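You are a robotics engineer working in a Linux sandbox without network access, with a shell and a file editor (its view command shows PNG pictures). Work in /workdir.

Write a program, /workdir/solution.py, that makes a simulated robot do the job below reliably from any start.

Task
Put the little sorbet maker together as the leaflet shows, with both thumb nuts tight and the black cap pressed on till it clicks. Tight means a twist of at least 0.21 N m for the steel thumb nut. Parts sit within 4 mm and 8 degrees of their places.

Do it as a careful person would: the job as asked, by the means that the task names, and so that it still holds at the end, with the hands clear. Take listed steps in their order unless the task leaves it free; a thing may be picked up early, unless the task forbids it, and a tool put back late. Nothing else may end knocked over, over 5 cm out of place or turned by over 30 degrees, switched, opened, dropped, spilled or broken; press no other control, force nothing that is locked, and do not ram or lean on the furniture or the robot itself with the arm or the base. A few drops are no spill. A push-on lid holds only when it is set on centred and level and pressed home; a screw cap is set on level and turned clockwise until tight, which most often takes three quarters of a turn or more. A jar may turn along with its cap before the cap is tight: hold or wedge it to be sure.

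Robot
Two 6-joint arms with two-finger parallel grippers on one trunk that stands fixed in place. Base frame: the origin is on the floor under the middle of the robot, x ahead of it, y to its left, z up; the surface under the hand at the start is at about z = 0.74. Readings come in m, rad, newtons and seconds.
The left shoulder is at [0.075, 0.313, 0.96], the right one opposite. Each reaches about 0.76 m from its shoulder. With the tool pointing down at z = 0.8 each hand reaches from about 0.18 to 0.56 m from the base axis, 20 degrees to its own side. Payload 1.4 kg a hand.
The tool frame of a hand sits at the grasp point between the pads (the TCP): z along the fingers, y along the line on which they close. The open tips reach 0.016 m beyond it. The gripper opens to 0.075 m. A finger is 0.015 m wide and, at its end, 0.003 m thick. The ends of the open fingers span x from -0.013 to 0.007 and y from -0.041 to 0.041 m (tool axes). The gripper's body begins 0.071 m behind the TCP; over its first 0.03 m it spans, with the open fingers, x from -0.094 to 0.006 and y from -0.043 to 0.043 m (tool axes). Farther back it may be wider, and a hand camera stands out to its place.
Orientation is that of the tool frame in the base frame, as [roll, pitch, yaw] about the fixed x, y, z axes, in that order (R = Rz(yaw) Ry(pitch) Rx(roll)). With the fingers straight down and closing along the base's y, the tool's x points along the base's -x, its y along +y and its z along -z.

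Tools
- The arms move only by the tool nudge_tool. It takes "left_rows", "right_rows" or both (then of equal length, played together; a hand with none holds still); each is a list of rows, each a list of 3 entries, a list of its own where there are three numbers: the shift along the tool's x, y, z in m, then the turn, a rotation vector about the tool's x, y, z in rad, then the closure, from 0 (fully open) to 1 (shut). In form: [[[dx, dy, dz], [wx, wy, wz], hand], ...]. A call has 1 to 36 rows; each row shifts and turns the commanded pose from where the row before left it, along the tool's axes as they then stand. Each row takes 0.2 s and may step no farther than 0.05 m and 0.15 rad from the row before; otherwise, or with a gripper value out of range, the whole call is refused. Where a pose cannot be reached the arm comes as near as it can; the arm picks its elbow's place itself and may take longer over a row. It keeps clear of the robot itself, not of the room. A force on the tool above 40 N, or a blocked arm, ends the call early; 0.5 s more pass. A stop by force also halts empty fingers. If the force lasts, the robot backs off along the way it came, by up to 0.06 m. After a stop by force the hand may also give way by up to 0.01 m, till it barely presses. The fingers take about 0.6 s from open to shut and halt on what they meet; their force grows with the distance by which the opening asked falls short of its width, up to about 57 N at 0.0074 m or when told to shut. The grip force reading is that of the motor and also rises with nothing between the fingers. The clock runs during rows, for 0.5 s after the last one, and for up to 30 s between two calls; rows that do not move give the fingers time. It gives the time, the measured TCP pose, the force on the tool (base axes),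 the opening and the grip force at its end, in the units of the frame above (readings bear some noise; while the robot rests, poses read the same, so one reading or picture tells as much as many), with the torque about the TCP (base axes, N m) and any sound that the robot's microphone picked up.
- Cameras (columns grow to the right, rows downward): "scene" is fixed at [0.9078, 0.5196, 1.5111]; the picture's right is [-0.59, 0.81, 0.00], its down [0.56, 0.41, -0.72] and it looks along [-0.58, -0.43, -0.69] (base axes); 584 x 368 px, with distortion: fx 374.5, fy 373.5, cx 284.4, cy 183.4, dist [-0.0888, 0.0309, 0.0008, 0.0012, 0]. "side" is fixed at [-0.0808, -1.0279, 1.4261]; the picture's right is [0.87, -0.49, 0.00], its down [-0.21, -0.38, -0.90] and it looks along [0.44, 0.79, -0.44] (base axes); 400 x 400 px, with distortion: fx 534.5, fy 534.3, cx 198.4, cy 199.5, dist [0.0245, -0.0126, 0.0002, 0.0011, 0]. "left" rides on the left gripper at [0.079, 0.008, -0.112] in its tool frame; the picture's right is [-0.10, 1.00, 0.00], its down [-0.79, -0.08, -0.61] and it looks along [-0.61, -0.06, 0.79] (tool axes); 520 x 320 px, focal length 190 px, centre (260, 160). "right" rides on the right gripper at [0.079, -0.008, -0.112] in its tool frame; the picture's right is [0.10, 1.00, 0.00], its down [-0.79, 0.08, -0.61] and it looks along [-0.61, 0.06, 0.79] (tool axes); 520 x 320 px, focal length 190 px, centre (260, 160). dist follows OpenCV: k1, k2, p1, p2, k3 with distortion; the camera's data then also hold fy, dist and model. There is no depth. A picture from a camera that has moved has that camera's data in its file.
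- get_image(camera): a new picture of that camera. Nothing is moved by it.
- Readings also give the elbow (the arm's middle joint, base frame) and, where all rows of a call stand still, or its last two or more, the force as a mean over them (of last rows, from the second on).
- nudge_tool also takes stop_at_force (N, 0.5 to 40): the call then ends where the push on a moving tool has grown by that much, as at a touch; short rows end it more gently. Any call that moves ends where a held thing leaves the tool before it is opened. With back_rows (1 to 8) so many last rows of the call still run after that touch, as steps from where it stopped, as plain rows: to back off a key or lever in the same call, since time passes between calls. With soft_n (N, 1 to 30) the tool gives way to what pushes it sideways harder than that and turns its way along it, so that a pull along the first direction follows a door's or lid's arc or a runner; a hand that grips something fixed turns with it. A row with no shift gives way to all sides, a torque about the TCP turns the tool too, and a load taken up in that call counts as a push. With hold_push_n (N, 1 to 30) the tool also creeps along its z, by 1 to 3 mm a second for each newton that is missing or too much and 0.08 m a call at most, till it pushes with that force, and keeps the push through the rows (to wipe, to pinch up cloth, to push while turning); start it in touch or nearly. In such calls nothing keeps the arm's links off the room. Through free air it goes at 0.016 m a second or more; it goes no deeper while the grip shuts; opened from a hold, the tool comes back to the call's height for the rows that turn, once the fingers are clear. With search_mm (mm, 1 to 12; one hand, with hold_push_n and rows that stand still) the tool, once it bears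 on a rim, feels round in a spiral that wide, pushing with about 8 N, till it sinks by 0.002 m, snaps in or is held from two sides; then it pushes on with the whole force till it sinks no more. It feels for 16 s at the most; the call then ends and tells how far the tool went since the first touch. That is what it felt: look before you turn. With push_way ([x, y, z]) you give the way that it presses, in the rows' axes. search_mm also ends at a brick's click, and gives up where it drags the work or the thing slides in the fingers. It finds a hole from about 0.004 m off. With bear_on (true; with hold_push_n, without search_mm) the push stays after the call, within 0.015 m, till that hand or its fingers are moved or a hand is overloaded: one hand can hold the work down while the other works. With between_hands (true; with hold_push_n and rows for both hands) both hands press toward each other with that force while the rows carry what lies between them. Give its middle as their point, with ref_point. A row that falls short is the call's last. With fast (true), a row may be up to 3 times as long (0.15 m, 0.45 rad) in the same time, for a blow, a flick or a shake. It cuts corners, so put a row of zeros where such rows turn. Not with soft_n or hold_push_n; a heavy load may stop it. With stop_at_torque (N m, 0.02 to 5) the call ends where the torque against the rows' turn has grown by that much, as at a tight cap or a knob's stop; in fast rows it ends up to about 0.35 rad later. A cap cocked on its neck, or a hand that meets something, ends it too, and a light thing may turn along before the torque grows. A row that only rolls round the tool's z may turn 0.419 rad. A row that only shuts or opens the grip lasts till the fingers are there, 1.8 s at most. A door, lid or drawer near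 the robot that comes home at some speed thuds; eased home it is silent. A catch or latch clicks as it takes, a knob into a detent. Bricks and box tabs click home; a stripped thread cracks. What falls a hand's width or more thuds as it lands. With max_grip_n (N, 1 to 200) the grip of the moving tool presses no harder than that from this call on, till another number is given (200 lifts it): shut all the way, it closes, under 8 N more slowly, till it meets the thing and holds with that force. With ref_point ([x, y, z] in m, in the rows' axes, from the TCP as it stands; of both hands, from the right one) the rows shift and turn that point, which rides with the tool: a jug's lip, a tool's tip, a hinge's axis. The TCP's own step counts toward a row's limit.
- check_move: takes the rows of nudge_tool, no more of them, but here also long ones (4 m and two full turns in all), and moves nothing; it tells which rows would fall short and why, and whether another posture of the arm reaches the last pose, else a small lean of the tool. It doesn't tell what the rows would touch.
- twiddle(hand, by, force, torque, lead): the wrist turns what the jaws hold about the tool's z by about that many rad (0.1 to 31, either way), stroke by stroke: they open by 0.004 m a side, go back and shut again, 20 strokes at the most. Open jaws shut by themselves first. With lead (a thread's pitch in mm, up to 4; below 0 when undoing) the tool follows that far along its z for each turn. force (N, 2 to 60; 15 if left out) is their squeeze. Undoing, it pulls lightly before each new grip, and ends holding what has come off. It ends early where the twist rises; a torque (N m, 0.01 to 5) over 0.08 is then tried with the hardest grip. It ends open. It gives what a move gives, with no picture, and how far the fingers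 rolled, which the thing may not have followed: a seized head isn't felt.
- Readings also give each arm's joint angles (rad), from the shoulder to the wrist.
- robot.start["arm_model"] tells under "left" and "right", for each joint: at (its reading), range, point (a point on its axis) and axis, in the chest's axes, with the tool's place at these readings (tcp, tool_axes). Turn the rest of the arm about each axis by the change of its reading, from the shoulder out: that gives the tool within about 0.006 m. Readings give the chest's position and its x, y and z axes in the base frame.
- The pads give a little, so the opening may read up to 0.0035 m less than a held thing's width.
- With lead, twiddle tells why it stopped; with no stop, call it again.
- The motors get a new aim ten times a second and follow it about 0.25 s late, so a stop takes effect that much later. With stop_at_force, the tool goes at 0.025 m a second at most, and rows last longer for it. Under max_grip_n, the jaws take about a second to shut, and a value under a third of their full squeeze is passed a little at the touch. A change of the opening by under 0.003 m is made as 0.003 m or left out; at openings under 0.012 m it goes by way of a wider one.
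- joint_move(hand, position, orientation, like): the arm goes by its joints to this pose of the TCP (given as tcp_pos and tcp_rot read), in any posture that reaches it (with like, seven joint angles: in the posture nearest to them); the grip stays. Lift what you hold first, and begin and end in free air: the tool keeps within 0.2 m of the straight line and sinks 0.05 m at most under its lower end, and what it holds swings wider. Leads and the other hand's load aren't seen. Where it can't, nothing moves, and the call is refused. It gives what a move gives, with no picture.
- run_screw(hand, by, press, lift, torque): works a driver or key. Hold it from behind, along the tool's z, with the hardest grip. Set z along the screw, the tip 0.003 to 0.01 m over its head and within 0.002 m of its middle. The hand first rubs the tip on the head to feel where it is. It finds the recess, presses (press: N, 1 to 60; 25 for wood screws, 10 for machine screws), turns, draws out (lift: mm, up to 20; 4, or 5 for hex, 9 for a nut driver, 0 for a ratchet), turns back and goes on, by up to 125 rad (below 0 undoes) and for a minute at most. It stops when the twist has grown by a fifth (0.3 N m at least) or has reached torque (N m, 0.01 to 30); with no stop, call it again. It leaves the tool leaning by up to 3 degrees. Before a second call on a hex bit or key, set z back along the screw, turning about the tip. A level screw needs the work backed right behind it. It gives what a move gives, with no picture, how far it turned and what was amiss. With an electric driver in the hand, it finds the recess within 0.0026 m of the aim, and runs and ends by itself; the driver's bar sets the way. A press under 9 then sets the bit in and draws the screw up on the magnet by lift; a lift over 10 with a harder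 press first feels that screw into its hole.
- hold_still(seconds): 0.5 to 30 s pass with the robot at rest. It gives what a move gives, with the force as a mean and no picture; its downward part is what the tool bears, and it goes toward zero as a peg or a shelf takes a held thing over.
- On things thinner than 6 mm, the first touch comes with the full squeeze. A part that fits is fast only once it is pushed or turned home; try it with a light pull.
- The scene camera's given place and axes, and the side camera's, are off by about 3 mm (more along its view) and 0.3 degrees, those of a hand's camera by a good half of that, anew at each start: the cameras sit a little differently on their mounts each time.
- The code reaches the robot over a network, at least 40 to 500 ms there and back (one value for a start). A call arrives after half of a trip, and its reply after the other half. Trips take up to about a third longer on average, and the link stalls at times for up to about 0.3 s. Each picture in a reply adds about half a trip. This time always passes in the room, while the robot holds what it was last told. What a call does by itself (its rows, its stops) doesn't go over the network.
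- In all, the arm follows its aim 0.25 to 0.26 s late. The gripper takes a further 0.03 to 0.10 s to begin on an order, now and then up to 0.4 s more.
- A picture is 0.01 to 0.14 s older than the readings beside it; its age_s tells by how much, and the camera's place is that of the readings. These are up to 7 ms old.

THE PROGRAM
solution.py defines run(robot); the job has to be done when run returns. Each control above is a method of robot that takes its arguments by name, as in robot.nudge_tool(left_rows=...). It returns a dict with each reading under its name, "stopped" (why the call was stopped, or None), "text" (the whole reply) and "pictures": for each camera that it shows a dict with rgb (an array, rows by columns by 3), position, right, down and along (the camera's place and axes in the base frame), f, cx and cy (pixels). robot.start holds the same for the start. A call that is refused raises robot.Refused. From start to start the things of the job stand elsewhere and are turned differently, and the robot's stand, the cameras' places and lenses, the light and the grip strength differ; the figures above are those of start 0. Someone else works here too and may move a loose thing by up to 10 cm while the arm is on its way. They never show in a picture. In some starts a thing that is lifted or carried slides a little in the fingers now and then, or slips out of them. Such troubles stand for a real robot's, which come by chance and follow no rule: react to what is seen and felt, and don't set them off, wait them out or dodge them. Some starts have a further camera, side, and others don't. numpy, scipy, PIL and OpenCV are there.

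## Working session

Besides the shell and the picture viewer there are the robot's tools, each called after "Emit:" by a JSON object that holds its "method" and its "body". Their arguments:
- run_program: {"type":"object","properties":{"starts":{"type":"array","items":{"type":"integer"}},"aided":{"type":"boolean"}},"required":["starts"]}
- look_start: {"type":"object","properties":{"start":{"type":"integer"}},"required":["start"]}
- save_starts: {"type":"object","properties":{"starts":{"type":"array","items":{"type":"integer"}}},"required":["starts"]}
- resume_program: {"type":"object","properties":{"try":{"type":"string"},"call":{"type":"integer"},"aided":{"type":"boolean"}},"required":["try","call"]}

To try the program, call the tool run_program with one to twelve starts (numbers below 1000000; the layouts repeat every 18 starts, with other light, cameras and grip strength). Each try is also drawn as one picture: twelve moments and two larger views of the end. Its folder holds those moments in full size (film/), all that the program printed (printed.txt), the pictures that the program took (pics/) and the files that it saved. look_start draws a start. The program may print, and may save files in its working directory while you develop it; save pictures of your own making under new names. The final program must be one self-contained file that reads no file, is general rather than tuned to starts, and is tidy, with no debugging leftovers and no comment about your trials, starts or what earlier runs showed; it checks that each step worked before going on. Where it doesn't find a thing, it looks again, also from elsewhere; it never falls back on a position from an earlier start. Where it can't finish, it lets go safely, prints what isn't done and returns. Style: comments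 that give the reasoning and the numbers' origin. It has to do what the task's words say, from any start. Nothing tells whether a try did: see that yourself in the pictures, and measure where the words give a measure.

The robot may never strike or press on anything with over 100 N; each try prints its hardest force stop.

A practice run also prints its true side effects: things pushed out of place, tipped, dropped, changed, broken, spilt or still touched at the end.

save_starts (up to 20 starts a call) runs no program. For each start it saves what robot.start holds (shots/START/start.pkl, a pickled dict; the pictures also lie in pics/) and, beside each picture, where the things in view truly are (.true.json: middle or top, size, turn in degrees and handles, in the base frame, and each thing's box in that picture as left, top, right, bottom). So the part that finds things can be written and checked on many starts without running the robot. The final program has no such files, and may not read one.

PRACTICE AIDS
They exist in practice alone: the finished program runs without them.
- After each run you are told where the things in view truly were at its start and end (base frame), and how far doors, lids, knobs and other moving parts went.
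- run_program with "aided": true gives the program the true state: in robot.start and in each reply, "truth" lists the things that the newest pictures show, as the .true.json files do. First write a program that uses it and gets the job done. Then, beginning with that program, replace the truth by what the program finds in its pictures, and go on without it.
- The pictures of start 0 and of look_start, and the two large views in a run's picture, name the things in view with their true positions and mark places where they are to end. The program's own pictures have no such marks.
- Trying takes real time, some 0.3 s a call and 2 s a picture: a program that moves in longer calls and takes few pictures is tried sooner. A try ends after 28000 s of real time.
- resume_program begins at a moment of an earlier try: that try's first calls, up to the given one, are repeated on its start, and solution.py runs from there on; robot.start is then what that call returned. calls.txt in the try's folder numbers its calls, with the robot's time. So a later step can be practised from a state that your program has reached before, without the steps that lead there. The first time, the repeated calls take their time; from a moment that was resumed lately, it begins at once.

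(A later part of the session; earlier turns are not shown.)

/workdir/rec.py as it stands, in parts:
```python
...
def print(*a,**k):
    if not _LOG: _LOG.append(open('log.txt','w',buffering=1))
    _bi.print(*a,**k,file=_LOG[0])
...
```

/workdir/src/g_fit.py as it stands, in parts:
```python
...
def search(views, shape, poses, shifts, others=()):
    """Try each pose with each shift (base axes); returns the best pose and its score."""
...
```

```bash
cd /workdir && cat > L <<'E'
#!/bin/bash
# L run from-pattern [count] : compact log
awk -v pat="$2" '$0~pat{p=1} p' runs/$1/log.txt | sed -e 's/; the commanded pose is now the measured one//' -e 's/^\[[0-9]*\]//' -e 's/\.0\([],]\)/\1/g' -e 's/, / /g' -e "s/\['stopped.*//" | grep -v -e "^ *sighted" -e "^ *measured" -e reconsider -e " T " | cut -c1-${W:-150} | head -${3:-100}
E
chmod +x L; ./L 022_start37 "checkpoint 3bridge" 330 | grep -v trim | awk 'NR>55' | cut -c1-130
```

```text
   turn 20 22 to go 2.51 off [1.1 -0.3 -0.9] tq [50 -110 70] open 0.0245 33.2
   regrip 22 22 [-1 0.4 3] [0.6 0.4 -0.8] 0.0248
   >> 659.3 stopped in row 6 (left hand): the torque grew by the amount asked 
   turn 22 40 to go 2.46 off [1.7 0.6 -3.1] tq [10 40 -10] open 0.0248 32.8
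   turn 40 42 to go 2.45 off [1.4 -0.2 -2.5] tq [-90 -120 50] open 0.0248 33.5
   turn 42 44 to go 2.45 off [1.2 -0.5 -3] tq [-200 -170 90] open 0.0248 33.2
   turn 44 46 to go 2.44 off [1.3 -0.5 -2.8] tq [50 30 90] open 0.0248 33.2
   turn 46 48 to go 2.44 off [1.3 -0.5 -2.7] tq [230 80 80] open 0.0248 33.1
   turn 48 50 to go 2.43 off [0.6 -0.6 -3] tq [230 70 90] open 0.0248 32.9
   turn 50 52 to go 2.43 off [0.6 -0.7 -2.9] tq [60 -30 80] open 0.0248 33.2
   regrip 0 0 [-0.7 0.1 -2.3] [0.2 0.2 0.7] 0.0248
   turn 0 180 to go 1.93 off [-0.3 -0.8 1.7] tq [10 30 90] open 0.0245 32.0
   regrip 0 0 [-0.2 -0 -1.4] [0.1 0.1 -0.5] 0.0248
   turn 0 180 to go 1.43 off [-0.1 -0.4 1.4] tq [-250 -60 90] open 0.0245 33.0
   regrip 0 0 [0.1 0.2 -1.1] [0 0 -1.2] 0.0248
   turn 0 180 to go 0.93 off [0.4 0.1 1.4] tq [190 260 90] open 0.0245 32.9
   regrip 0 0 [-0.1 0.8 -0.4] [0.1 0.1 -1.8] 0.0248
   >> 719.8 stopped in row 4 (left hand): the torque grew by the amount asked 
   turn 0 7 to go 0.91 off [1.9 1.4 0.4] tq [40 80 -10] open 0.0245 33.0
   turn 7 9 to go 0.90 off [0.2 -0.3 -0.2] tq [-180 -200 90] open 0.0245 33.4
   turn 9 11 to go 0.90 off [0.5 -0.3 -0.1] tq [-190 -100 60] open 0.0245 32.4
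   turn 11 13 to go 0.89 off [0.6 -0.4 0.2] tq [20 30 60] open 0.0245 33.1
   turn 13 15 to go 0.89 off [0.6 -0.2 -0.1] tq [-230 -110 70] open 0.0245 32.8
   turn 15 17 to go 0.88 off [0.5 -0.5 0.4] tq [90 210 80] open 0.0245 33.0
   turn 17 19 to go 0.88 off [0.6 -0.2 -0.1] tq [-210 -80 90] open 0.0245 32.8
   regrip 19 19 [0.3 0.7 0.4] [0.3 0.3 -1.9] 0.0245
   turn 19 180 to go 0.43 off [0.1 -0.5 -0.2] tq [210 260 50] open 0.0245 33.1
   regrip 0 0 [-0.4 0 0.7] [0.5 0.4 -1.8] 0.0245
   >> 759.6 stopped in row 15 (left hand): the torque grew by the amount asked 
   turn 0 43 to go 0.31 off [1.2 0.5 -0.7] tq [-100 30 40] open 0.0248 32.6
   turn 43 45 to go 0.30 off [0.8 -0 -1] tq [-170 -240 70] open 0.0245 33.0
   turn 45 47 to go 0.30 off [0.5 -0.3 -1.1] tq [-70 -110 90] open 0.0245 32.6
   turn 47 49 to go 0.29 off [0.6 -0.4 -0.8] tq [10 -190 110] open 0.0245 33.3
   turn 49 51 to go 0.29 off [0.6 -0.4 -0.8] tq [20 -160 100] open 0.0245 32.8
   turn 51 53 to go 0.28 off [0.3 -0.4 -1.1] tq [70 140 90] open 0.0245 33.0
   turn 53 55 to go 0.28 off [0.3 -0.6 -0.9] tq [-40 30 90] open 0.0245 32.6
   regrip 0 0 [-0.6 0.1 0.2] [0.4 0.3 -1.4] 0.0248
   turn 0 177 to go 0.00 off [-2.4 -3.5 0.2] tq [-40 -210 530] open 0.0258 35.6
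   regrip 0 0 [0 0.3 -0.4] [0.3 0.2 -1.3] 0.0272
   >> 800.5 stopped in row 27 (left hand): the held thing left the tool 
   turn 0 86 to go 0.00 off [13.6 -15.9 3.1] tq [-30 -10 0] open 0.0 0.1
Trouble: the hand has come off a nut (stopped in row 27 (left hand): the held thing left the tool) t 801.5
nut left 6.0 width 28.9 pitch 12 False sweep 190 t 805.3
   arrive [0.2 -0.3 -2.4 0.7 7 1.4] [1.6 7.1 -2.4 0.7 -4.5 -0.7] [-0.1 -0.7 -1.7 -0.7 0.8 -0]
  at pick [0.3 0.3 1.4] [-0.3 -0.3 -1.4 1.4 6.4 -0.8]
   regrip 5 5 [0.2 -0 -2.1] [0 0 0] 0.0269
   >> 828.4 stopped in row 4 (left hand): the torque grew by the amount asked 
   turn 5 6 to go 0.00 off [1.5 1.7 2.1] tq [190 120 80] open 0.0272 33.5
   turn 6 6 to go 0.00 off [0.1 0.2 1.5] tq [-200 -70 240] open 0.0272 34.2
   turn 6 7 to go 0.00 off [0.3 0.1 1.7] tq [-10 40 510] open 0.0272 34.5
   turn 7 9 to go 0.00 off [0.4 0.1 2] tq [150 140 540] open 0.0272 35.4
== checkpoint 4nut call 326 t 839.8 real 1716
nut left 2.3 width 28.9 pitch 48 48 sweep 0 t 839.8
   arrive [-0.5 -0.2 0.1 3.9 3 3.2] [-3.6 -1 -2.1 7.4 7.2 -2.5] [-0 -0 -2.2 -0.6 0.5 -0.3]
  at pick [0.5 -0.9 0.4] [-0.5 0.9 -0.4 3.1 0.5 3.7]
  closed [-0.6 -1.1 -0.3 5.3 3.5 1.8] 0.0241 55.7
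  lifted [0.6 1.1 -0.8 3.5 2.4 5.7] 0.0241 [0.1 -1 -3.3]
  observer options 60 [0.24 0.11 0.39 0.11 0.16 0.11] [-214 -165.3 45.1] 1.7
   arrive [-0.3 -1.7 -2.9 -0.2 4.7 0.3] [-2.5 7.5 -3.4 -0.5 0.3 -3.9] [0.1 -0.2 -1 -1.6 -0.5 -0.4]
  dip pail 197.0 [[0.3 0.3 0.5]] [4.3 -2.1 3.4]
  rubbed [-1.1 -0.5 -5.4 7.2 7.7 6.6]
  sink pail 197.0 -5.7
  tug [1 -0.5 -0.8] -0.2
  seat [0.2 0.3 -0.3 1.5 2 4.9] [4.9 -3.8 3.1]
  adopt? [-0 -0.1 0.3 -13.2 4.6 17]
nut right 13.3 width 28.9 pitch 42 False sweep 70 t 904.0
   arrive [-0.1 -0.5 -4 -7.4 5.4 -2.3] [1 6.4 0.7 1.1 -5.3 -0.4] [0.4 2 -0.6 0.1 -1.4 0.1]
   arrive [-0.5 0.2 -2.7 -4.4 7.5 -6] [1.9 7.3 -6.3 7.7 -5.6 5.5] [0.3 1.4 -0.7 -0 -0.9 0.1]
  at pick [0.8 -0.3 3.3] [-0.3 0.1 -2.3 -6.7 7.1 0.2]
   regrip 39 39 [0.8 0.3 6.4] [0 0 0] 0.0248
   turn 39 59 to go 5.94 off [-1.3 0.2 -6.2] tq [-120 160 120] open 0.0248 27.7
   regrip 0 0 [0.1 -0.4 -3.9] [0.4 0.2 3.2] 0.0245
   turn 0 60 to go 5.78 off [-0.3 0.8 4.4] tq [20 50 90] open 0.0245 32.0
   regrip 0 0 [-0.2 -0.1 -2.5] [0.3 0 1.2] 0.0245
   turn 0 60 to go 5.61 off [0 0.8 2.4] tq [180 -230 110] open 0.0245 32.4
   regrip 0 0 [0 0.1 -1.4] [0.3 -0 -0] 0.0245
   turn 0 60 to go 5.45 off [-0.6 0.6 1.3] tq [160 -130 160] open 0.0245 31.7
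   regrip 0 0 [-0.7 -0.1 -0.6] [0.3 0 -0.7] 0.0245
   turn 0 60 to go 5.28 off [0.1 0.6 -0.1] tq [150 -170 110] open 0.0245 32.9
   regrip 0 0 [0.1 0.2 -0.4] [0.2 -0.1 -1] 0.0245
   turn 0 60 to go 5.11 off [-0.7 0.3 0.7] tq [-110 -40 130] open 0.0245 32.6
   regrip 0 0 [0.4 0.6 -0.2] [0.3 -0 -1.2] 0.0245
   turn 0 60 to go 4.95 off [-1 0.3 0] tq [-120 110 90] open 0.0245 32.9
   regrip 0 0 [-0.4 -0.1 -0.8] [0.5 0.3 -1.3] 0.0245
   turn 0 59 to go 4.78 off [0 0.3 0.9] tq [-110 170 110] open 0.0245 33.0
   regrip 0 0 [-0 0.2 -0.2] [0.4 0.2 -1.7] 0.0245
   turn 0 60 to go 4.62 off [-0.4 0.4 0.1] tq [-160 140 100] open 0.0245 32.2
   regrip 0 0 [-0.3 -0.6 0.9] [0.4 0.3 -1.8] 0.0245
   turn 0 59 to go 4.45 off [0.2 0.4 -0.8] tq [-290 230 120] open 0.0245 32.3
   regrip 0 0 [0.1 0.7 0.1] [0.3 -0 -1.4] 0.0245
   turn 0 60 to go 4.29 off [-1 0.5 -0.3] tq [170 -190 130] open 0.0245 32.5
   regrip 0 0 [0.2 0.3 0.6] [0.4 0.2 -1.3] 0.0245
   turn 0 59 to go 4.12 off [-0.8 0.4 -0.2] tq [-160 150 90] open 0.0245 32.5
   regrip 0 0 [-0.5 -0.4 5.3] [0.5 0.4 -1] 0.0248
   turn 0 60 to go 3.96 off [0.3 0.4 -5] tq [-100 190 130] open 0.0248 32.9
   regrip 0 0 [0.2 0.8 -2.9] [0.4 0.1 1.7] 0.0241
   turn 0 59 to go 3.79 off [-0.9 0.4 2.4] tq [-90 140 150] open 0.0241 31.6
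   regrip 0 0 [-0.4 -0.5 -2.1] [0.6 0.5 0.2] 0.0245
   turn 0 59 to go 3.63 off [0.3 0.2 1.8] tq [-210 60 80] open 0.0245 32.3
   regrip 0 0 [-0.1 0.1 -0.1] [0.4 0.2 -0.8] 0.0245
   turn 0 60 to go 3.46 off [-0.6 0.5 -0.1] tq [-110 130 110] open 0.0245 33.3
   regrip 0 0 [-0.2 0.4 -0.6] [0.4 0.2 -0.9] 0.0245
   turn 0 60 to go 3.30 off [-0.4 0.3 0.9] tq [-170 80 130] open 0.0245 32.7
   regrip 0 0 [-0 0.6 0.5] [0.5 0.3 -1.2] 0.0245
   turn 0 60 to go 3.13 off [-0.8 0.2 -0.8] tq [-70 -150 80] open 0.0245 32.0
   regrip 0 0 [-0 0.8 -1.3] [0.6 0.5 -0.9] 0.0245
   turn 0 60 to go 2.97 off [-0.9 0.3 1.2] tq [30 -110 140] open 0.0245 32.5
   regrip 0 0 [-0.3 0.2 0.8] [0.8 0.9 -1.6] 0.0245
   turn 0 60 to go 2.80 off [-0.1 0.3 -0.8] tq [-140 130 140] open 0.0245 32.6
   regrip 0 0 [-0.6 -0.4 -1.1] [0.8 0.9 -1.2] 0.0245
   turn 0 59 to go 2.64 off [0.5 0.5 0.8] tq [-210 110 120] open 0.0245 33.2
   regrip 0 0 [-0.5 -0.6 -0.3] [0.6 0.6 -1.7] 0.0245
   turn 0 59 to go 2.47 off [0.5 0.5 0.1] tq [-150 30 110] open 0.0245 32.8
   regrip 0 0 [-0.1 0.4 -0.6] [0.5 0.2 -1.9] 0.0245
   turn 0 59 to go 2.31 off [-0.9 0.4 0.7] tq [-210 280 120] open 0.0245 32.6
   regrip 0 0 [-0.1 0.1 1] [0.5 0.4 -2.2] 0.0245
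   turn 0 60 to go 2.14 off [-0.5 0.4 -0.9] tq [-190 270 130] open 0.0245 32.2
   regrip 0 0 [0 0.4 0.4] [0.5 0.4 -1.6] 0.0245
   turn 0 60 to go 1.98 off [-1 0.3 -0.5] tq [-160 130 100] open 0.0245 32.3
   regrip 0 0 [-0.5 -0.4 0] [0.6 0.6 -1.4] 0.0245
   turn 0 60 to go 1.81 off [-0.1 0.4 -0.1] tq [-230 190 120] open 0.0245 32.6
   regrip 0 0 [-0.6 -0.4 0.8] [0.5 0.3 -1.4] 0.0245
   turn 0 60 to go 1.65 off [0.5 0.8 -0.8] tq [60 -270 160] open 0.0245 32.3
   regrip 0 0 [-0.1 0.7 -0.9] [0.4 0.1 -1] 0.0245
   turn 0 60 to go 1.48 off [-0.7 0 0.1] tq [-30 -210 110] open 0.0245 32.7
   regrip 0 0 [-0.2 0 -0.4] [0.5 0.4 -1.5] 0.0245
   turn 0 59 to go 1.32 off [-0.4 0.5 0] tq [-70 160 100] open 0.0245 33.2
   regrip 0 0 [0.5 0.1 1.2] [0.5 0.3 -1.7] 0.0245
   turn 0 60 to go 1.15 off [-0.5 0.6 -1.1] tq [-100 180 110] open 0.0245 32.4
   regrip 0 0 [-0.6 -0.4 -0.6] [0.6 0.5 -1.1] 0.0245
   turn 0 59 to go 0.99 off [0.2 0.4 0.4] tq [-180 60 90] open 0.0245 32.1
   regrip 0 0 [-0.1 -0.1 0.7] [0.4 0.2 -1.3] 0.0245
   turn 0 59 to go 0.82 off [-0.2 0.3 -0.6] tq [-90 150 140] open 0.0245 32.3
   regrip 0 0 [-0.1 0.8 -0.3] [0.4 0.1 -1] 0.0245
   turn 0 60 to go 0.66 off [-0.9 0.3 0.3] tq [-130 220 50] open 0.0245 32.9
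   regrip 0 0 [-0.6 -0.5 0.2] [0.6 0.4 -1.2] 0.0245
   turn 0 59 to go 0.49 off [0.5 0.6 -0.7] tq [-70 -190 90] open 0.0245 32.2
   regrip 0 0 [-0.2 0.3 0.4] [0.4 0.1 -1.1] 0.0245
   turn 0 59 to go 0.33 off [-0.6 0.3 -0.3] tq [-90 0 90] open 0.0245 32.6
   regrip 0 0 [-0.3 -0 0.2] [0.4 0.2 -0.9] 0.0245
   turn 0 59 to go 0.16 off [0.2 -0.2 -0.5] tq [20 -80 40] open 0.0245 33.1
   regrip 0 0 [-0.7 -0.4 -0.2] [0.4 0.1 -0.8] 0.0245
   turn 0 57 to go 0.00 off [0.5 0.5 0.4] tq [-70 60 540] open 0.0245 32.4
   regrip 0 0 [-0.2 0.8 -0.3] [0.2 -0.2 -0.9] 0.0252
   turn 0 60 to go 0.00 off [2.7 0.6 0.4] tq [-90 60 -40] open 0.0252 30.9
   regrip 0 0 [-0.3 0.4 -0.7] [0.4 0.1 -1] 0.0252
   turn 0 60 to go 0.00 off [2.5 0.2 0.2] tq [-60 -90 -80] open 0.0252 29.5
   regrip 0 0 [0.1 0.6 -0.2] [0.4 0.2 -1.4] 0.0252
   turn 0 59 to go 0.00 off [-11.5 -1.1 0.1] tq [110 -60 220] open 0.0241 27.2
   regrip 0 -1 [-0.8 -0.9 -0.4] [0.6 0.4 -1.4] 0.0262
   turn -1 60 to go 0.00 off [4.1 0.5 1] tq [-30 -100 -30] open 0.0262 29.3
   regrip 0 0 [-0.4 0.5 0.5] [0.3 -0.1 -1.7] 0.0262
   turn 0 58 to go 0.00 off [-11.2 -1.7 -0.2] tq [70 -50 200] open 0.0241 28.1
   regrip 0 0 [-0.2 1.1 -0.3] [0.4 0 -1.4] 0.0265
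   turn 0 59 to go 0.00 off [-10.7 -1.2 0.9] tq [150 150 180] open 0.0241 32.2
   regrip 0 -1 [-0.8 0.1 0.2] [0.6 0.4 -1.6] 0.0265
   turn -1 59 to go 0.00 off [4.8 0.7 0.5] tq [0 -60 210] open 0.0265 32.9
   regrip 0 -1 [-0.9 -0.4 -0.5] [0.5 0.3 -1.5] 0.0265
   turn -1 58 to go 0.00 off [4.8 0.7 0.3] tq [50 -70 260] open 0.0269 27.8
   regrip 0 -1 [-0.1 0.6 -0] [0.3 -0 -1.7] 0.0269
   turn -1 59 to go 0.00 off [4.5 0.4 0.3] tq [-110 -80 40] open 0.0269 26.9
   regrip 0 -1 [-0.7 0.4 -0.9] [0.4 0.2 -1.7] 0.0269
   turn -1 59 to go 0.00 off [4.7 0.3 0.1] tq [-170 -150 140] open 0.0269 32.3
   regrip 0 -1 [-0.7 -0.5 0.5] [0.5 0.2 -2.2] 0.0269
   turn -1 59 to go 0.00 off [4.1 0.1 -0.2] tq [-110 -130 40] open 0.0269 27.8
   regrip 0 -1 [-0.3 0.7 0.8] [0.3 -0.1 -1.9] 0.0269
   turn -1 58 to go 0.00 off [4.1 0.3 -0.6] tq [-50 -110 100] open 0.0272 27.8
   regrip 0 -1 [-0.4 0.5 -1] [0.4 0.1 -1.5] 0.0269
   turn -1 59 to go 0.00 off [4.5 0.3 0.7] tq [-60 -110 140] open 0.0269 27.0
   regrip 0 -1 [-1 0.2 0.1] [0.5 0.3 -2] 0.0269
   turn -1 58 to go 0.00 off [4.4 0.3 -0] tq [-80 -20 170] open 0.0269 30.5
   regrip 0 -1 [-1.2 -0.7 0.9] [0.4 0.2 -1.9] 0.0269
   turn -1 58 to go 0.00 off [4 -0 -0.5] tq [-50 -30 120] open 0.0272 28.1
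   regrip 0 -1 [-0.6 0.7 -0.7] [0.2 -0.3 -1.4] 0.0272
   turn -1 59 to go 0.00 off [4.2 0.2 1.1] tq [-20 -50 150] open 0.0272 28.3
   regrip 0 -1 [-0.7 0.2 -0.2] [0.3 -0.2 -1.8] 0.0272
   turn -1 58 to go 0.00 off [4.3 -0 -0.3] tq [-60 -60 130] open 0.0272 29.2
   regrip 0 -1 [-0.4 1.1 0.5] [0.2 -0.2 -1.9] 0.0272
   turn -1 58 to go 0.00 off [3.8 0.1 0.1] tq [-70 -40 180] open 0.0272 27.4
   regrip 0 -1 [-0.7 0.4 -0.4] [0.4 0.2 -1.6] 0.0272
   turn -1 58 to go 0.00 off [4.1 0.2 0.4] tq [-120 -80 100] open 0.0272 31.1
   regrip 0 -1 [-1.3 -1.2 -0.2] [0.4 0.2 -1.8] 0.0272
   turn -1 58 to go 0.00 off [3.9 -0.2 -0.6] tq [-100 -120 130] open 0.0272 30.5
Trouble: a nut does not get tight t 1397.1
nut right 13.2 width 28.9 pitch 42 False sweep 80 t 1401.0
   arrive [-1.4 0.5 -5.6 -8.4 9.5 1.2] [3.1 7.3 3.5 1.5 -3.5 -0.9] [2.6 3.6 -3.1 2.2 -3.4 2.1]
   arrive [-0.2 1.1 -2.5 -6.6 5.9 -1.4] [3.3 10.5 -12.1 9.8 -5.5 1.3] [2.3 2.9 -3.4 2.1 -3 2.2]
  at pick [0.7 -0.2 3.8] [0.1 -0.3 -1.1 -6.1 5 -4.1]
   regrip 29 28 [0.1 1.2 -1.9] [0 0 0] 0.0255
   turn 28 60 to go 0.00 off [1.5 -1.7 1.5] tq [30 -80 240] open 0.0279 34.4
   regrip 0 0 [-2.5 -0.8 -0.2] [0.3 0.3 -0.9] 0.0279
   turn 0 60 to go 0.00 off [4.4 -0.9 -0.3] tq [-70 -20 260] open 0.0279 32.6
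   regrip 0 0 [-2 1.1 -1.1] [0 -0.5 -1] 0.0279
   turn 0 59 to go 0.00 off [4.4 -0.9 0.5] tq [40 -50 260] open 0.0279 32.9
   regrip 0 0 [-2.6 1.1 -0.6] [0.1 -0.3 -1.6] 0.0279
   turn 0 60 to go 0.00 off [4.4 -1.2 1] tq [70 70 240] open 0.0279 32.7
   regrip 0 0 [-2.4 1 -0.4] [0.1 -0.3 -1.8] 0.0279
   turn 0 59 to go 0.00 off [4.1 -1 1.1] tq [-70 -70 270] open 0.0279 34.0
   regrip 0 0 [-2.1 1.4 0.5] [0.1 -0.2 -2] 0.0279
   turn 0 59 to go 0.00 off [3.4 -1.3 -0] tq [-40 170 330] open 0.0279 33.8
   regrip 0 0 [-1.7 0.8 0.6] [0.2 0 -1.8] 0.0282
   turn 0 59 to go 0.00 off [3.3 -1.7 -0.1] tq [-10 110 270] open 0.0279 33.9
   regrip 0 0 [-1.6 1.4 -0.4] [0.3 0.1 -1.4] 0.0282
   turn 0 59 to go 0.00 off [4 -1.3 0.3] tq [20 -10 300] open 0.0279 33.1
   regrip 0 0 [-3.2 -0.6 -0.3] [0.4 0.5 -1.6] 0.0279
   >> 1498.1 stopped in row 19 (right hand): the held thing left the tool 
   turn 0 61 to go 0.00 off [15.1 1.1 13.7] tq [-30 0 0] open 0.0 4.2
Trouble: the hand has come off a nut (stopped in row 19 (right hand): the held thing left the tool) t 1499.0
nut right 13.2 width 28.9 pitch 42 False sweep 70 t 1502.7
   arrive [-0.5 0.6 -1.5 -6.1 7 -4.9] [2.9 10.1 -15.6 15.5 -6.5 4.7] [2 0.8 -1.2 0.8 -2.4 1.7]
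  at pick [1.5 -0.6 4.7] [-1.4 0.1 -1.8 -8.6 9.9 -6.3]
   regrip 0 0 [-1.1 0.6 -1.4] [0 0 0] 0.0252
   turn 0 60 to go 0.00 off [-2 0.5 1.3] tq [80 -20 -110] open 0.0248 32.3
   regrip 0 0 [-0.4 1.3 -1] [-0.1 -0.1 -0.7] 0.0252
   >> 1535.5 stopped in row 17 (right hand): the held thing left the tool 
   turn 0 49 to go 0.00 off [-18.7 3.8 -3.2] tq [-10 -80 0] open 0.0 6.5
Trouble: the hand has come off a nut (stopped in row 17 (right hand): the held thing left the tool) t 1536.5
nut right 13.1 width 28.9 pitch 42 False sweep 80 t 1540.3
   arrive [-0.7 0.3 -3.2 -1.8 12.3 -0.7] [0.3 10.3 -10.3 11.5 2.2 2.9] [1.5 0.9 -2.2 0.9 -1.6 0.7]
  at pick [0.2 -0.3 1.3] [-0.2 0.3 -1.3 -1.3 9.5 -1.9]
Trouble: the right arm cannot reach where it has to go t 1552.9
nut right 13.2 width 28.9 pitch 42 False sweep 80 t 1555.4
   arrive [-0.8 0.7 -3.6 -8.8 3.4 1.3] [3.8 4.9 2.7 -0.6 -6.2 -2.2] [1.1 -0.7 0.5 -1.7 -1.2 0.1]
  at pick [1.3 -1.1 2.7] [0.3 0.2 2.5 -3.1 -4 -2.2]
   regrip 0 0 [-0.8 -0.1 -2.9] [0 0 0] 0.0272
   turn 0 59 to go 0.00 off [0.4 1.1 2] tq [-30 -110 160] open 0.0275 31.0
   regrip 0 0 [-0.9 0.8 -1.1] [-0.1 -0.2 -1.4] 0.0275
   turn 0 59 to go 0.00 off [-0.4 1 0.7] tq [210 30 170] open 0.0275 32.2
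   regrip 0 0 [-0.9 0.4 -0.8] [-0 -0.1 -2] 0.0275
   turn 0 59 to go 0.00 off [0 0.9 0.5] tq [30 -110 150] open 0.0275 31.5
   regrip 0 0 [-0.9 0.4 -0.6] [-0.1 -0.1 -2.4] 0.0275
   turn 0 59 to go 0.00 off [3.7 1.2 0] tq [20 -60 200] open 0.0275 29.8
   regrip 0 0 [-0.8 -0.2 -0.4] [-0.1 -0.2 -2.7] 0.0275
   turn 0 59 to go 0.00 off [3.3 0.8 -0.2] tq [60 -20 190] open 0.0275 31.4
   regrip 39 39 [-0.9 -0.6 4.2] [-0.2 -0.4 -2.9] 0.0275
   turn 39 58 to go 0.00 off [3.8 0.9 -3.4] tq [50 -40 250] open 0.0279 28.5
   regrip 0 0 [-0.7 1 -2.1] [-0.7 -0.6 -0.8] 0.0275
   turn 0 59 to go 0.00 off [-0.7 0.8 1.7] tq [200 20 170] open 0.0275 33.4
   regrip 0 -1 [-0.6 0.8 -0.5] [-0.6 -0.4 -1.8] 0.0279
   turn -1 59 to go 0.00 off [3.4 0.4 0.1] tq [-40 -60 250] open 0.0275 31.2
   regrip 0 0 [-0.5 1.5 0.6] [-0.5 -0.2 -2.1] 0.0279
   turn 0 59 to go 0.00 off [3 0.2 0] tq [70 0 240] open 0.0279 31.0
   regrip 0 0 [-1.2 -0.3 -0.3] [-0.2 0.3 -1.8] 0.0279
   turn 0 58 to go 0.00 off [2.8 -0.2 0.3] tq [-30 -30 230] open 0.0279 33.2
   regrip 0 -1 [-1.3 0.7 -0.9] [-0.4 -0.1 -1.9] 0.0275
   turn -1 58 to go 0.00 off [-0.5 -0.4 0.5] tq [-30 -50 180] open 0.0279 33.5
   regrip 0 0 [0.1 1.3 1.2] [-0.4 -0.1 -2.4] 0.0279
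   turn 0 58 to go 0.00 off [3.4 0.2 -0.8] tq [50 20 230] open 0.0279 31.5
   regrip 0 0 [-1.5 0.3 -0.4] [-0.1 0.4 -1.8] 0.0275
   turn 0 58 to go 0.00 off [0.1 -0.4 0.8] tq [30 -70 220] open 0.0279 34.0
   regrip 0 -1 [-1.3 0.8 -1.2] [-0.2 0.2 -2] 0.0279
   turn -1 58 to go 0.00 off [0.5 -0.2 0.7] tq [-90 -50 250] open 0.0279 35.1
   regrip 0 -1 [-0.1 0.4 0.6] [-0.2 0.3 -2.6] 0.0279
   turn -1 58 to go 0.00 off [3 -0.4 -0.2] tq [-80 -90 280] open 0.0279 34.3
   regrip 0 -1 [-1 -0.5 -0.5] [-0.1 0.4 -2.3] 0.0279
   turn -1 58 to go 0.00 off [2.7 -0.4 -0.2] tq [-10 -60 280] open 0.0279 34.5
   regrip 0 -1 [-1.1 0.7 1.3] [-0.4 0 -2.5] 0.0279
   turn -1 58 to go 0.00 off [3 -0.3 -0.6] tq [-20 -40 270] open 0.0279 34.1
   regrip 0 -1 [-1.2 0.2 -0.9] [-0.3 0.1 -1.9] 0.0279
   turn -1 58 to go 0.00 off [-0.1 -0.6 0.8] tq [0 -40 240] open 0.0279 34.8
   regrip 0 -1 [-1.1 0 -1.1] [-0.4 -0.1 -2.3] 0.0279
   turn -1 58 to go 0.00 off [-0.7 -0.8 0.8] tq [-90 -10 270] open 0.0279 33.1
   regrip 0 -1 [-1.4 0.5 0.2] [-0.5 -0.3 -2.9] 0.0282
   turn -1 58 to go 0.00 off [1.7 -0.5 0.4] tq [-100 -90 360] open 0.0279 33.6
   regrip 0 -1 [-0.8 -0.4 -0.1] [-0.6 -0.4 -2.8] 0.0279
   turn -1 57 to go 0.00 off [-0.5 -1 0.9] tq [-120 -40 290] open 0.0279 34.4
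Trouble: a nut does not get tight t 1751.0
nut right 13.1 width 28.9 pitch 42 False sweep 80 t 1755.1
   arrive [-0.9 0.5 -2.8 -3.9 8.3 0.2] [1.6 6.5 -4.3 7.2 -0.5 1.3] [3.2 1.2 -2.8 1.4 -3.6 3.1]
  at pick [0.5 -0.3 2.8] [-1 -0.3 -1.9 -3.3 7.3 -2.5]
   regrip 0 1 [-2.2 1.4 -2.3] [0 0 0] 0.0279
```

```bash
cd /workdir && cat > tmp/turns.py <<'E'
import re,sys,glob
for f in sorted(glob.glob(f'runs/{sys.argv[1]}_*/log.txt')):
    tot=0; seen=False; o=[]; free=[]
    for l in open(f):
        if 'adopt?' in l: tot=0; seen=False
        m=re.search(r'turn (-?\d+) (-?\d+) to go (\S+) off \[(.*?)\] tq \[(.*?)\] open (\S+)',l)
        if m:
            tot+=int(m[2])-int(m[1]); tq=float(m[5].split(',')[2])
            if not seen and (tq>230 or float(m[6])>.0255): seen=True; o.append('%.2f(%d,%s, step %d)'%(tot/360,tq,m[6],int(m[2])-int(m[1])))
            elif not seen: free.append(tq)
        if 'Trouble' in l and not seen and tot: o.append('T@%.2f'%(tot/360))
    print(f[5:16],o,'free',min(free),max(free))
E
python3 tmp/turns.py 022; ./L 022_start41 "checkpoint 4nut" 400 | grep -v trim | awk '/to go 0\.[01]/{n++} n>0' | cut -c1-120 | head -12;  ./L 022_start48 "checkpoint 4nut" 400 | grep -B14 -A12 "45 mm"| cut -c1-120
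```

```text
022_start37 ['6.22(530,0.0258, step 177)', '6.01(540,0.0245, step 57)'] free -30.0 160.0
022_start41 ['5.99(330,0.0245, step 2)', 'T@5.42', '6.00(320,0.0245, step 1)'] free -40.0 220.0
022_start42 ['6.00(300,0.0247, step 2)', '5.99(270,0.0247, step 1)'] free -70.0 230.0
022_start43 ['6.26(310,0.0243, step 0)', '6.26(340,0.0266, step 119)', 'T@0.13'] free -60.0 180.0
022_start45 ['6.03(300,0.0247, step 1)'] free -30.0 200.0
022_start46 ['5.97(290,0.0247, step 0)', '6.00(260,0.0247, step 0)'] free -30.0 120.0
022_start48 ['6.27(330,0.0244, step 0)', '5.98(300,0.0248, step 58)', 'T@0.15', '0.30(260,0.0241, step 54)'] free -30.0 150.0
022_start50 ['6.01(250,0.0248, step 0)', '6.29(530,0.0257, step 118)'] free -20.0 120.0
   turn 33 180 to go 0.10 off [0.5 0.8 -1] tq [70 -310 100] open 0.0245 30.4
   regrip 0 0 [-0.8 -0.5 -0.2] [0 0.4 0.3] 0.0245
   >> 1224.3 stopped in row 5 (right hand): the torque grew by the amount asked 
   turn 0 8 to go 0.08 off [0.2 1.6 0.1] tq [10 160 -10] open 0.0245 31.0
   turn 8 9 to go 0.07 off [0.7 0.8 0.4] tq [-30 -70 100] open 0.0245 31.0
   turn 9 11 to go 0.07 off [0.8 0.6 0.2] tq [150 -170 90] open 0.0245 30.7
   turn 11 13 to go 0.06 off [0.7 0.5 0.3] tq [30 -230 100] open 0.0245 30.9
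   turn 13 15 to go 0.05 off [0.7 0.4 0.2] tq [140 -70 120] open 0.0247 31.0
   turn 15 17 to go 0.05 off [0.6 0.4 0.2] tq [-50 270 60] open 0.0247 30.8
   turn 17 19 to go 0.04 off [0.6 0.4 0.2] tq [-220 90 70] open 0.0245 31.0
   regrip 19 19 [-0.5 0.1 0.4] [0 0.2 0.2] 0.0245
   >> 1234.9 stopped in row 6 (right hand): the torque grew by the amount asked 
   turn 0 59 to go 0.52 off [1 -0.5 0] tq [-170 40 60] open 0.0248 29.9
   regrip 0 0 [-0.8 0 -0.9] [0.2 0.6 -2.9] 0.0248
   turn 0 59 to go 0.36 off [0.7 -0.4 1.2] tq [-320 140 60] open 0.0248 29.8
   regrip 0 0 [-0.8 0.1 1.9] [0.2 0.5 -3.3] 0.0248
   turn 0 59 to go 0.19 off [0.4 -0.7 -1.5] tq [10 -230 150] open 0.0248 30.3
   regrip 0 0 [-0.7 1.1 -1] [0.2 0.4 -2.3] 0.0248
   turn 0 58 to go 0.03 off [-0.3 -0.7 1] tq [90 -130 300] open 0.0248 30.5
   regrip 0 -1 [-0.7 0.5 0.1] [0.3 0.8 -2.8] 0.0252
   turn -1 60 to go 0.00 off [4 0.1 -0] tq [-50 -100 -90] open 0.0259 30.1
   regrip 0 0 [-0.9 0.8 -0.2] [0.3 0.9 -2.8] 0.0263
   turn 0 60 to go 0.00 off [4.1 0.1 -0.1] tq [-20 -10 -30] open 0.0259 29.8
   regrip 0 0 [-1.3 -1.2 0.1] [0.4 1.1 -2.9] 0.0263
   turn 0 60 to go 0.00 off [13.2 -0.5 0.6] tq [-180 -140 -40] open 0.0252 26.3
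   regrip 0 61 [-9.4 -5.1 -0.7] [0.1 0.3 -2.9] 0.0451
Trouble: the fingers closed to 45 mm on a nut t 1152.8
  locate nut 0.02 [-5.9 -6.1 1.2 -68.2 -23.2 72.6] 0.527232993963931
  locate nut 0.13 [-3.8 0.3 7.5 155.2 -24 -259.6] 0.4087129454120836
  locate nut 0.17 [-1.4 -3.8 2.6 -14.2 -24.5 -500.9] 0.6980007323351819
  adopt? [0.1 3.2 -5.5 0 0 -87.2]
nut right 13.2 width 28.9 pitch 42 False sweep 70 t 1288.3
   arrive [-0.3 -0.7 -5.4 -7.9 12 -4.2] [0.1 12 -6.2 8.8 -3.1 2.8] [-0.3 1.7 -1.6 1.1 -0.8 0.2]
   arrive [-0.5 -1.2 -6.2 -5.4 11 1.1] [-1.8 6.5 7.2 -1.6 2.8 -1.6] [-0.3 0.5 -0.9 0.3 -0.5 -0.1]
   arrive [0.4 0.8 -0.7 -1.6 5 -1.4] [0.9 10.1 -17.3 12.5 -0.5 2.5] [-0.1 -0.1 -1.7 0.4 -0.8 0.1]
  at pick [0.8 -0.3 3.9] [-1 0.3 -1 -3.4 9.6 -0.5]
   regrip 0 0 [-1.7 1.4 -2.4] [0 0 0] 0.0244
   >> 1319.1 stopped in row 11 (right hand): the held thing left the tool 
   turn 0 55 to go 1.45 off [-16.8 4 -2.8] tq [20 -50 0] open 0.0 39.4
```

```bash
cd /workdir && awk '/checkpoint 4nut/{p=1} p' runs/022_start43/log.txt | sed -e 's/\.0\([],]\)/\1/g' -e 's/, / /g' | grep -v -e "measured \(can\|lid\|dasher\|bridge\)" | cut -c1-170 | head -75
```

```text
== checkpoint 4nut call 298 t 757.6 real 1561
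nut left 1.5 width 28.9 pitch 36 36 sweep 0 t 757.6
      T 300 pail [0.461 0.06 0.838] -93.0 0 [0.74 0.937]
      T 300 can [0.462 0.061 0.821] -31.0 0 [0.754 0.889]
      T 300 lid [0.462 0.061 0.895] -72.0 0 [0.882 0.909]
      T 300 bridge [0.461 0.06 0.917] -92.0 0 [0.911 0.923]
      T 300 nut [0.466 0.158 0.932] 65.0 0 [0.923 0.941]
  sighted nut [0.1 0.6 0 -0 0 2.3] 0.79 24
[61]  sighted nut [1.2 0.2 0.6 -0 0 -4.6] 0.79 39
[62]  sighted nut [-0.1 -0 0.4 -0 0 -0.7] 0.83 63
[63]   arrive [-0.6 -0.1 0.1 -1.4 -6.1 -0.6] [0.1 -7.3 9.4 -8.8 -1.2 1.5] [-0.1 -1.6 -0.1 -0.5 0.6 0.4]
  at pick [2.7 -0.1 -0.2] [3.3 0.2 0.4 -1.5 -3.1 -1.5]
  closed [1.4 -2.4 1.4 1.7 3.3 -0.6] 0.0243 54.4
  lifted [-0.4 0.6 -1.3 -2.6 8.7 0.6] 0.0243 [-0.5 0.7 -2.9]
      T 310 nut [0.461 -0.041 0.981] -152.0 20 [0.968 0.995]
  sighted pail [-0.1 2.1 -0.3 0.6 -0.4 10.9] 0.81 313
[64]  observer options 60 [-0.37  0.62  0.03  1.34  0.97 -0.16] [-170.4 -322.9 63.5] 1.8
      T 314 nut [0.456 -0.039 0.96] -153.0 0 [0.951 0.969]
  sighted pail [0.1 -0.4 0 -0.4 -0.9 19.1] 0.81 229
[65]  reconsider [-0.1 0 0.3 -0.5 -0 0.3] 0.66 [1.7 1.1 -3.5 53.7 -104.5 0.1] 0.69 41
  measured nut [-0.2 0 0.1 -0.1 0 0.1] 0.64 33 [-99.3 1.4 216.6 -10.9 9 -2625.9] 
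  measured pail [-0 -0.2 0.3 -0.2 -0.4 -16.1] 0.78 559 ([467 61.2 738.3] 0.4 [3.8 -0.5 -0.4 -0.9 -2.2 4.1]) 
  measured nut [1.7 -0.2 0.5 -0.2 -0.3 -19.4] 0.49 98 [98.3 -0.1 184.1 -0 0.1 -2963.4] 
[66]   arrive [-0.3 -0.4 1.2 7.3 -3.3 0.5] [-2.5 7.5 -15 13.7 7 -3] [-0.2 -0.4 -1 0.3 1.9 0.6]
      T 317 nut [0.457 -0.038 0.946] -152.0 1 [0.937 0.955]
  sighted pail [0.3 -0.1 -0.1 -1.3 -0.7 -8.9] 0.81 251
[67]  reconsider [-0.1 0.1 0.1 -0.8 0.2 -2.2] 0.67 [-1.7 -0.8 0.6 -52.5 102.3 -1.2] 0.65 37
  measured nut [-0.1 0.1 -0 -0.1 -0.1 -0.9] 0.66 32 [-97.9 -0.5 202.7 6.6 -5.5 -2611.6] 
  measured pail [0.1 -0.2 0.2 -0.2 -1 1.2] 0.76 574 ([467.2 61.1 738.4] 1.1 [2.3 0.7 -0.3 -1 -1.2 -0.4]) 
  measured nut [-0.3 -0.1 0.3 -0.2 -1 -2.8] 0.65 82 [98.3 0.1 184.1 0 0 -2964] 
[68]    trim [[0.5 0.3]] [5.7]
    trim [[0.7 0.6]] [6.6]
    trim [[0.8 0.6]] [4.6]
    trim [[0.1 0.8]] [1.7]
    trim [[0.4 0.2]] [2.3]
    trim [[-0.1 0.6]] [2.9]
    trim [[0.4 1.3]] [1]
    trim [[0.5 0.8]] [2.7]
    trim [[0.6 1.2]] [4.4]
  dip pail 197.0 [[-0.2 -0 -1.2]] [-6 11.4 -1.4]
  dip pail 197.0 [[0.8 1.2 -1.5]] [-5.3 8.8 -1.1]
  rubbed [-0.6 -0.9 -0.5 -1.2 -0.1 -0.6]
  sink pail 197.0 -1.4
  sink pail 197.0 -1.7
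   arrive [-0.2 -0 -3.6 2.1 10.1 -0.5] [1.2 6.2 -1.3 1.5 -7.4 1.6] [0.1 -1.1 0.5 -0.3 -6.1 0.9]
      T 335 nut [0.457 -0.038 0.941] -153.0 0 [0.932 0.95]
  sighted pail [-0.3 0 -0.2 -1.6 -0.6 -13.8] 0.79 259
[69]  reconsider [-0 -0 0.1 -0.1 0.2 -2.4] 0.76 [-1.7 -0.9 0.6 -51.2 102.6 -1.6] 0.7 37
  measured nut [0 -0.1 0 0.1 -0 -0] 0.75 31 [-98.3 -0.3 197.8 6.6 12.4 -2616.4] 
  measured pail [0.1 -0.2 0.2 -0.7 -1.2 10.7] 0.76 581 ([466.8 61.1 738.4] 1.3 [0.8 1.9 -0.8 0.1 -1 -2.3]) 
  measured nut [-1.3 0 0.3 -0.7 -1.2 5.6] 0.63 86 [98.2 0.1 184.1 0 -0.1 -2965.1] 
[70]    trim [[0.3 -0.2]] [0.8]
    trim [[-0.7 -0.3]] [3]
    trim [[-0.3 -1.1]] [0.4]
    trim [[-0.8 -1.1]] [1.1]
    trim [[-1 -1.2]] [0.9]
    trim [[-0.9 -0.9]] [0.9]
    trim [[-0.1 -0.8]] [1.4]
    trim [[-1.1 -1]] [1.8]
    trim [[-1.2 -1.2]] [2.7]
  dip pail 197.0 [[0.1 -0.4 -1.6]] [-7.2 10.7 -2.3]
  dip pail 197.0 [[-0.6 -1.4 -1.7]] [-3.5 7 0.5]
  rubbed [0.7 -0.2 -0.5 0.1 -3.9 -2.2]
  sink pail 197.0 -1.0
  sink pail 197.0 -1.4
  lifted [-0.6 0.7 2 2.8 -4.7 -6.1] 0.0243 [-6.3 11.7 -4.9]
  observer options 60 [ 0.1   0.63 -0.78  1.4   0.89 -1.15] [25.3 -247.2 130.5] 1.8
      T 354 bridge [0.461 0.059 0.917] -92.0 0 [0.911 0.923]
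      T 354 nut [0.455 -0.039 0.963] -153.0 1 [0.953 0.972]
  sighted pail [0.6 0.7 -0.7 -0.7 -0.5 8.4] 0.82 222
[71]  reconsider [0.1 0.1 -0.2 -0.5 0.1 -0.4] 0.68 [0.3 0.2 -4 -0.4 -0.1 0.1] 0.73 38
  measured nut [0.1 0.2 -0.3 -0.1 -0.2 0.8] 0.68 34 [-98.8 1.9 218.7 5.4 -6 -2632.1] 
  measured pail [0 -0.3 0.4 -0.8 -0.8 -1.7] 0.77 473 ([467.3 61.6 738.1] 1.1 [0.9 1 -2.1 2.1 0.1 3.1]) 
  measured nut [0.1 -0.1 0.4 -0.8 -0.7 -4.2] 0.65 99 [98.3 0 184.1 0 0.1 -2962.5] 
[72]   arrive [0.9 1.1 0.8 4.9 -5.6 0.4] [1.2 -1.7 3.7 -2 7.4 1.7] [-0.1 -1.8 0.6 4.3 6.3 0.7]
```

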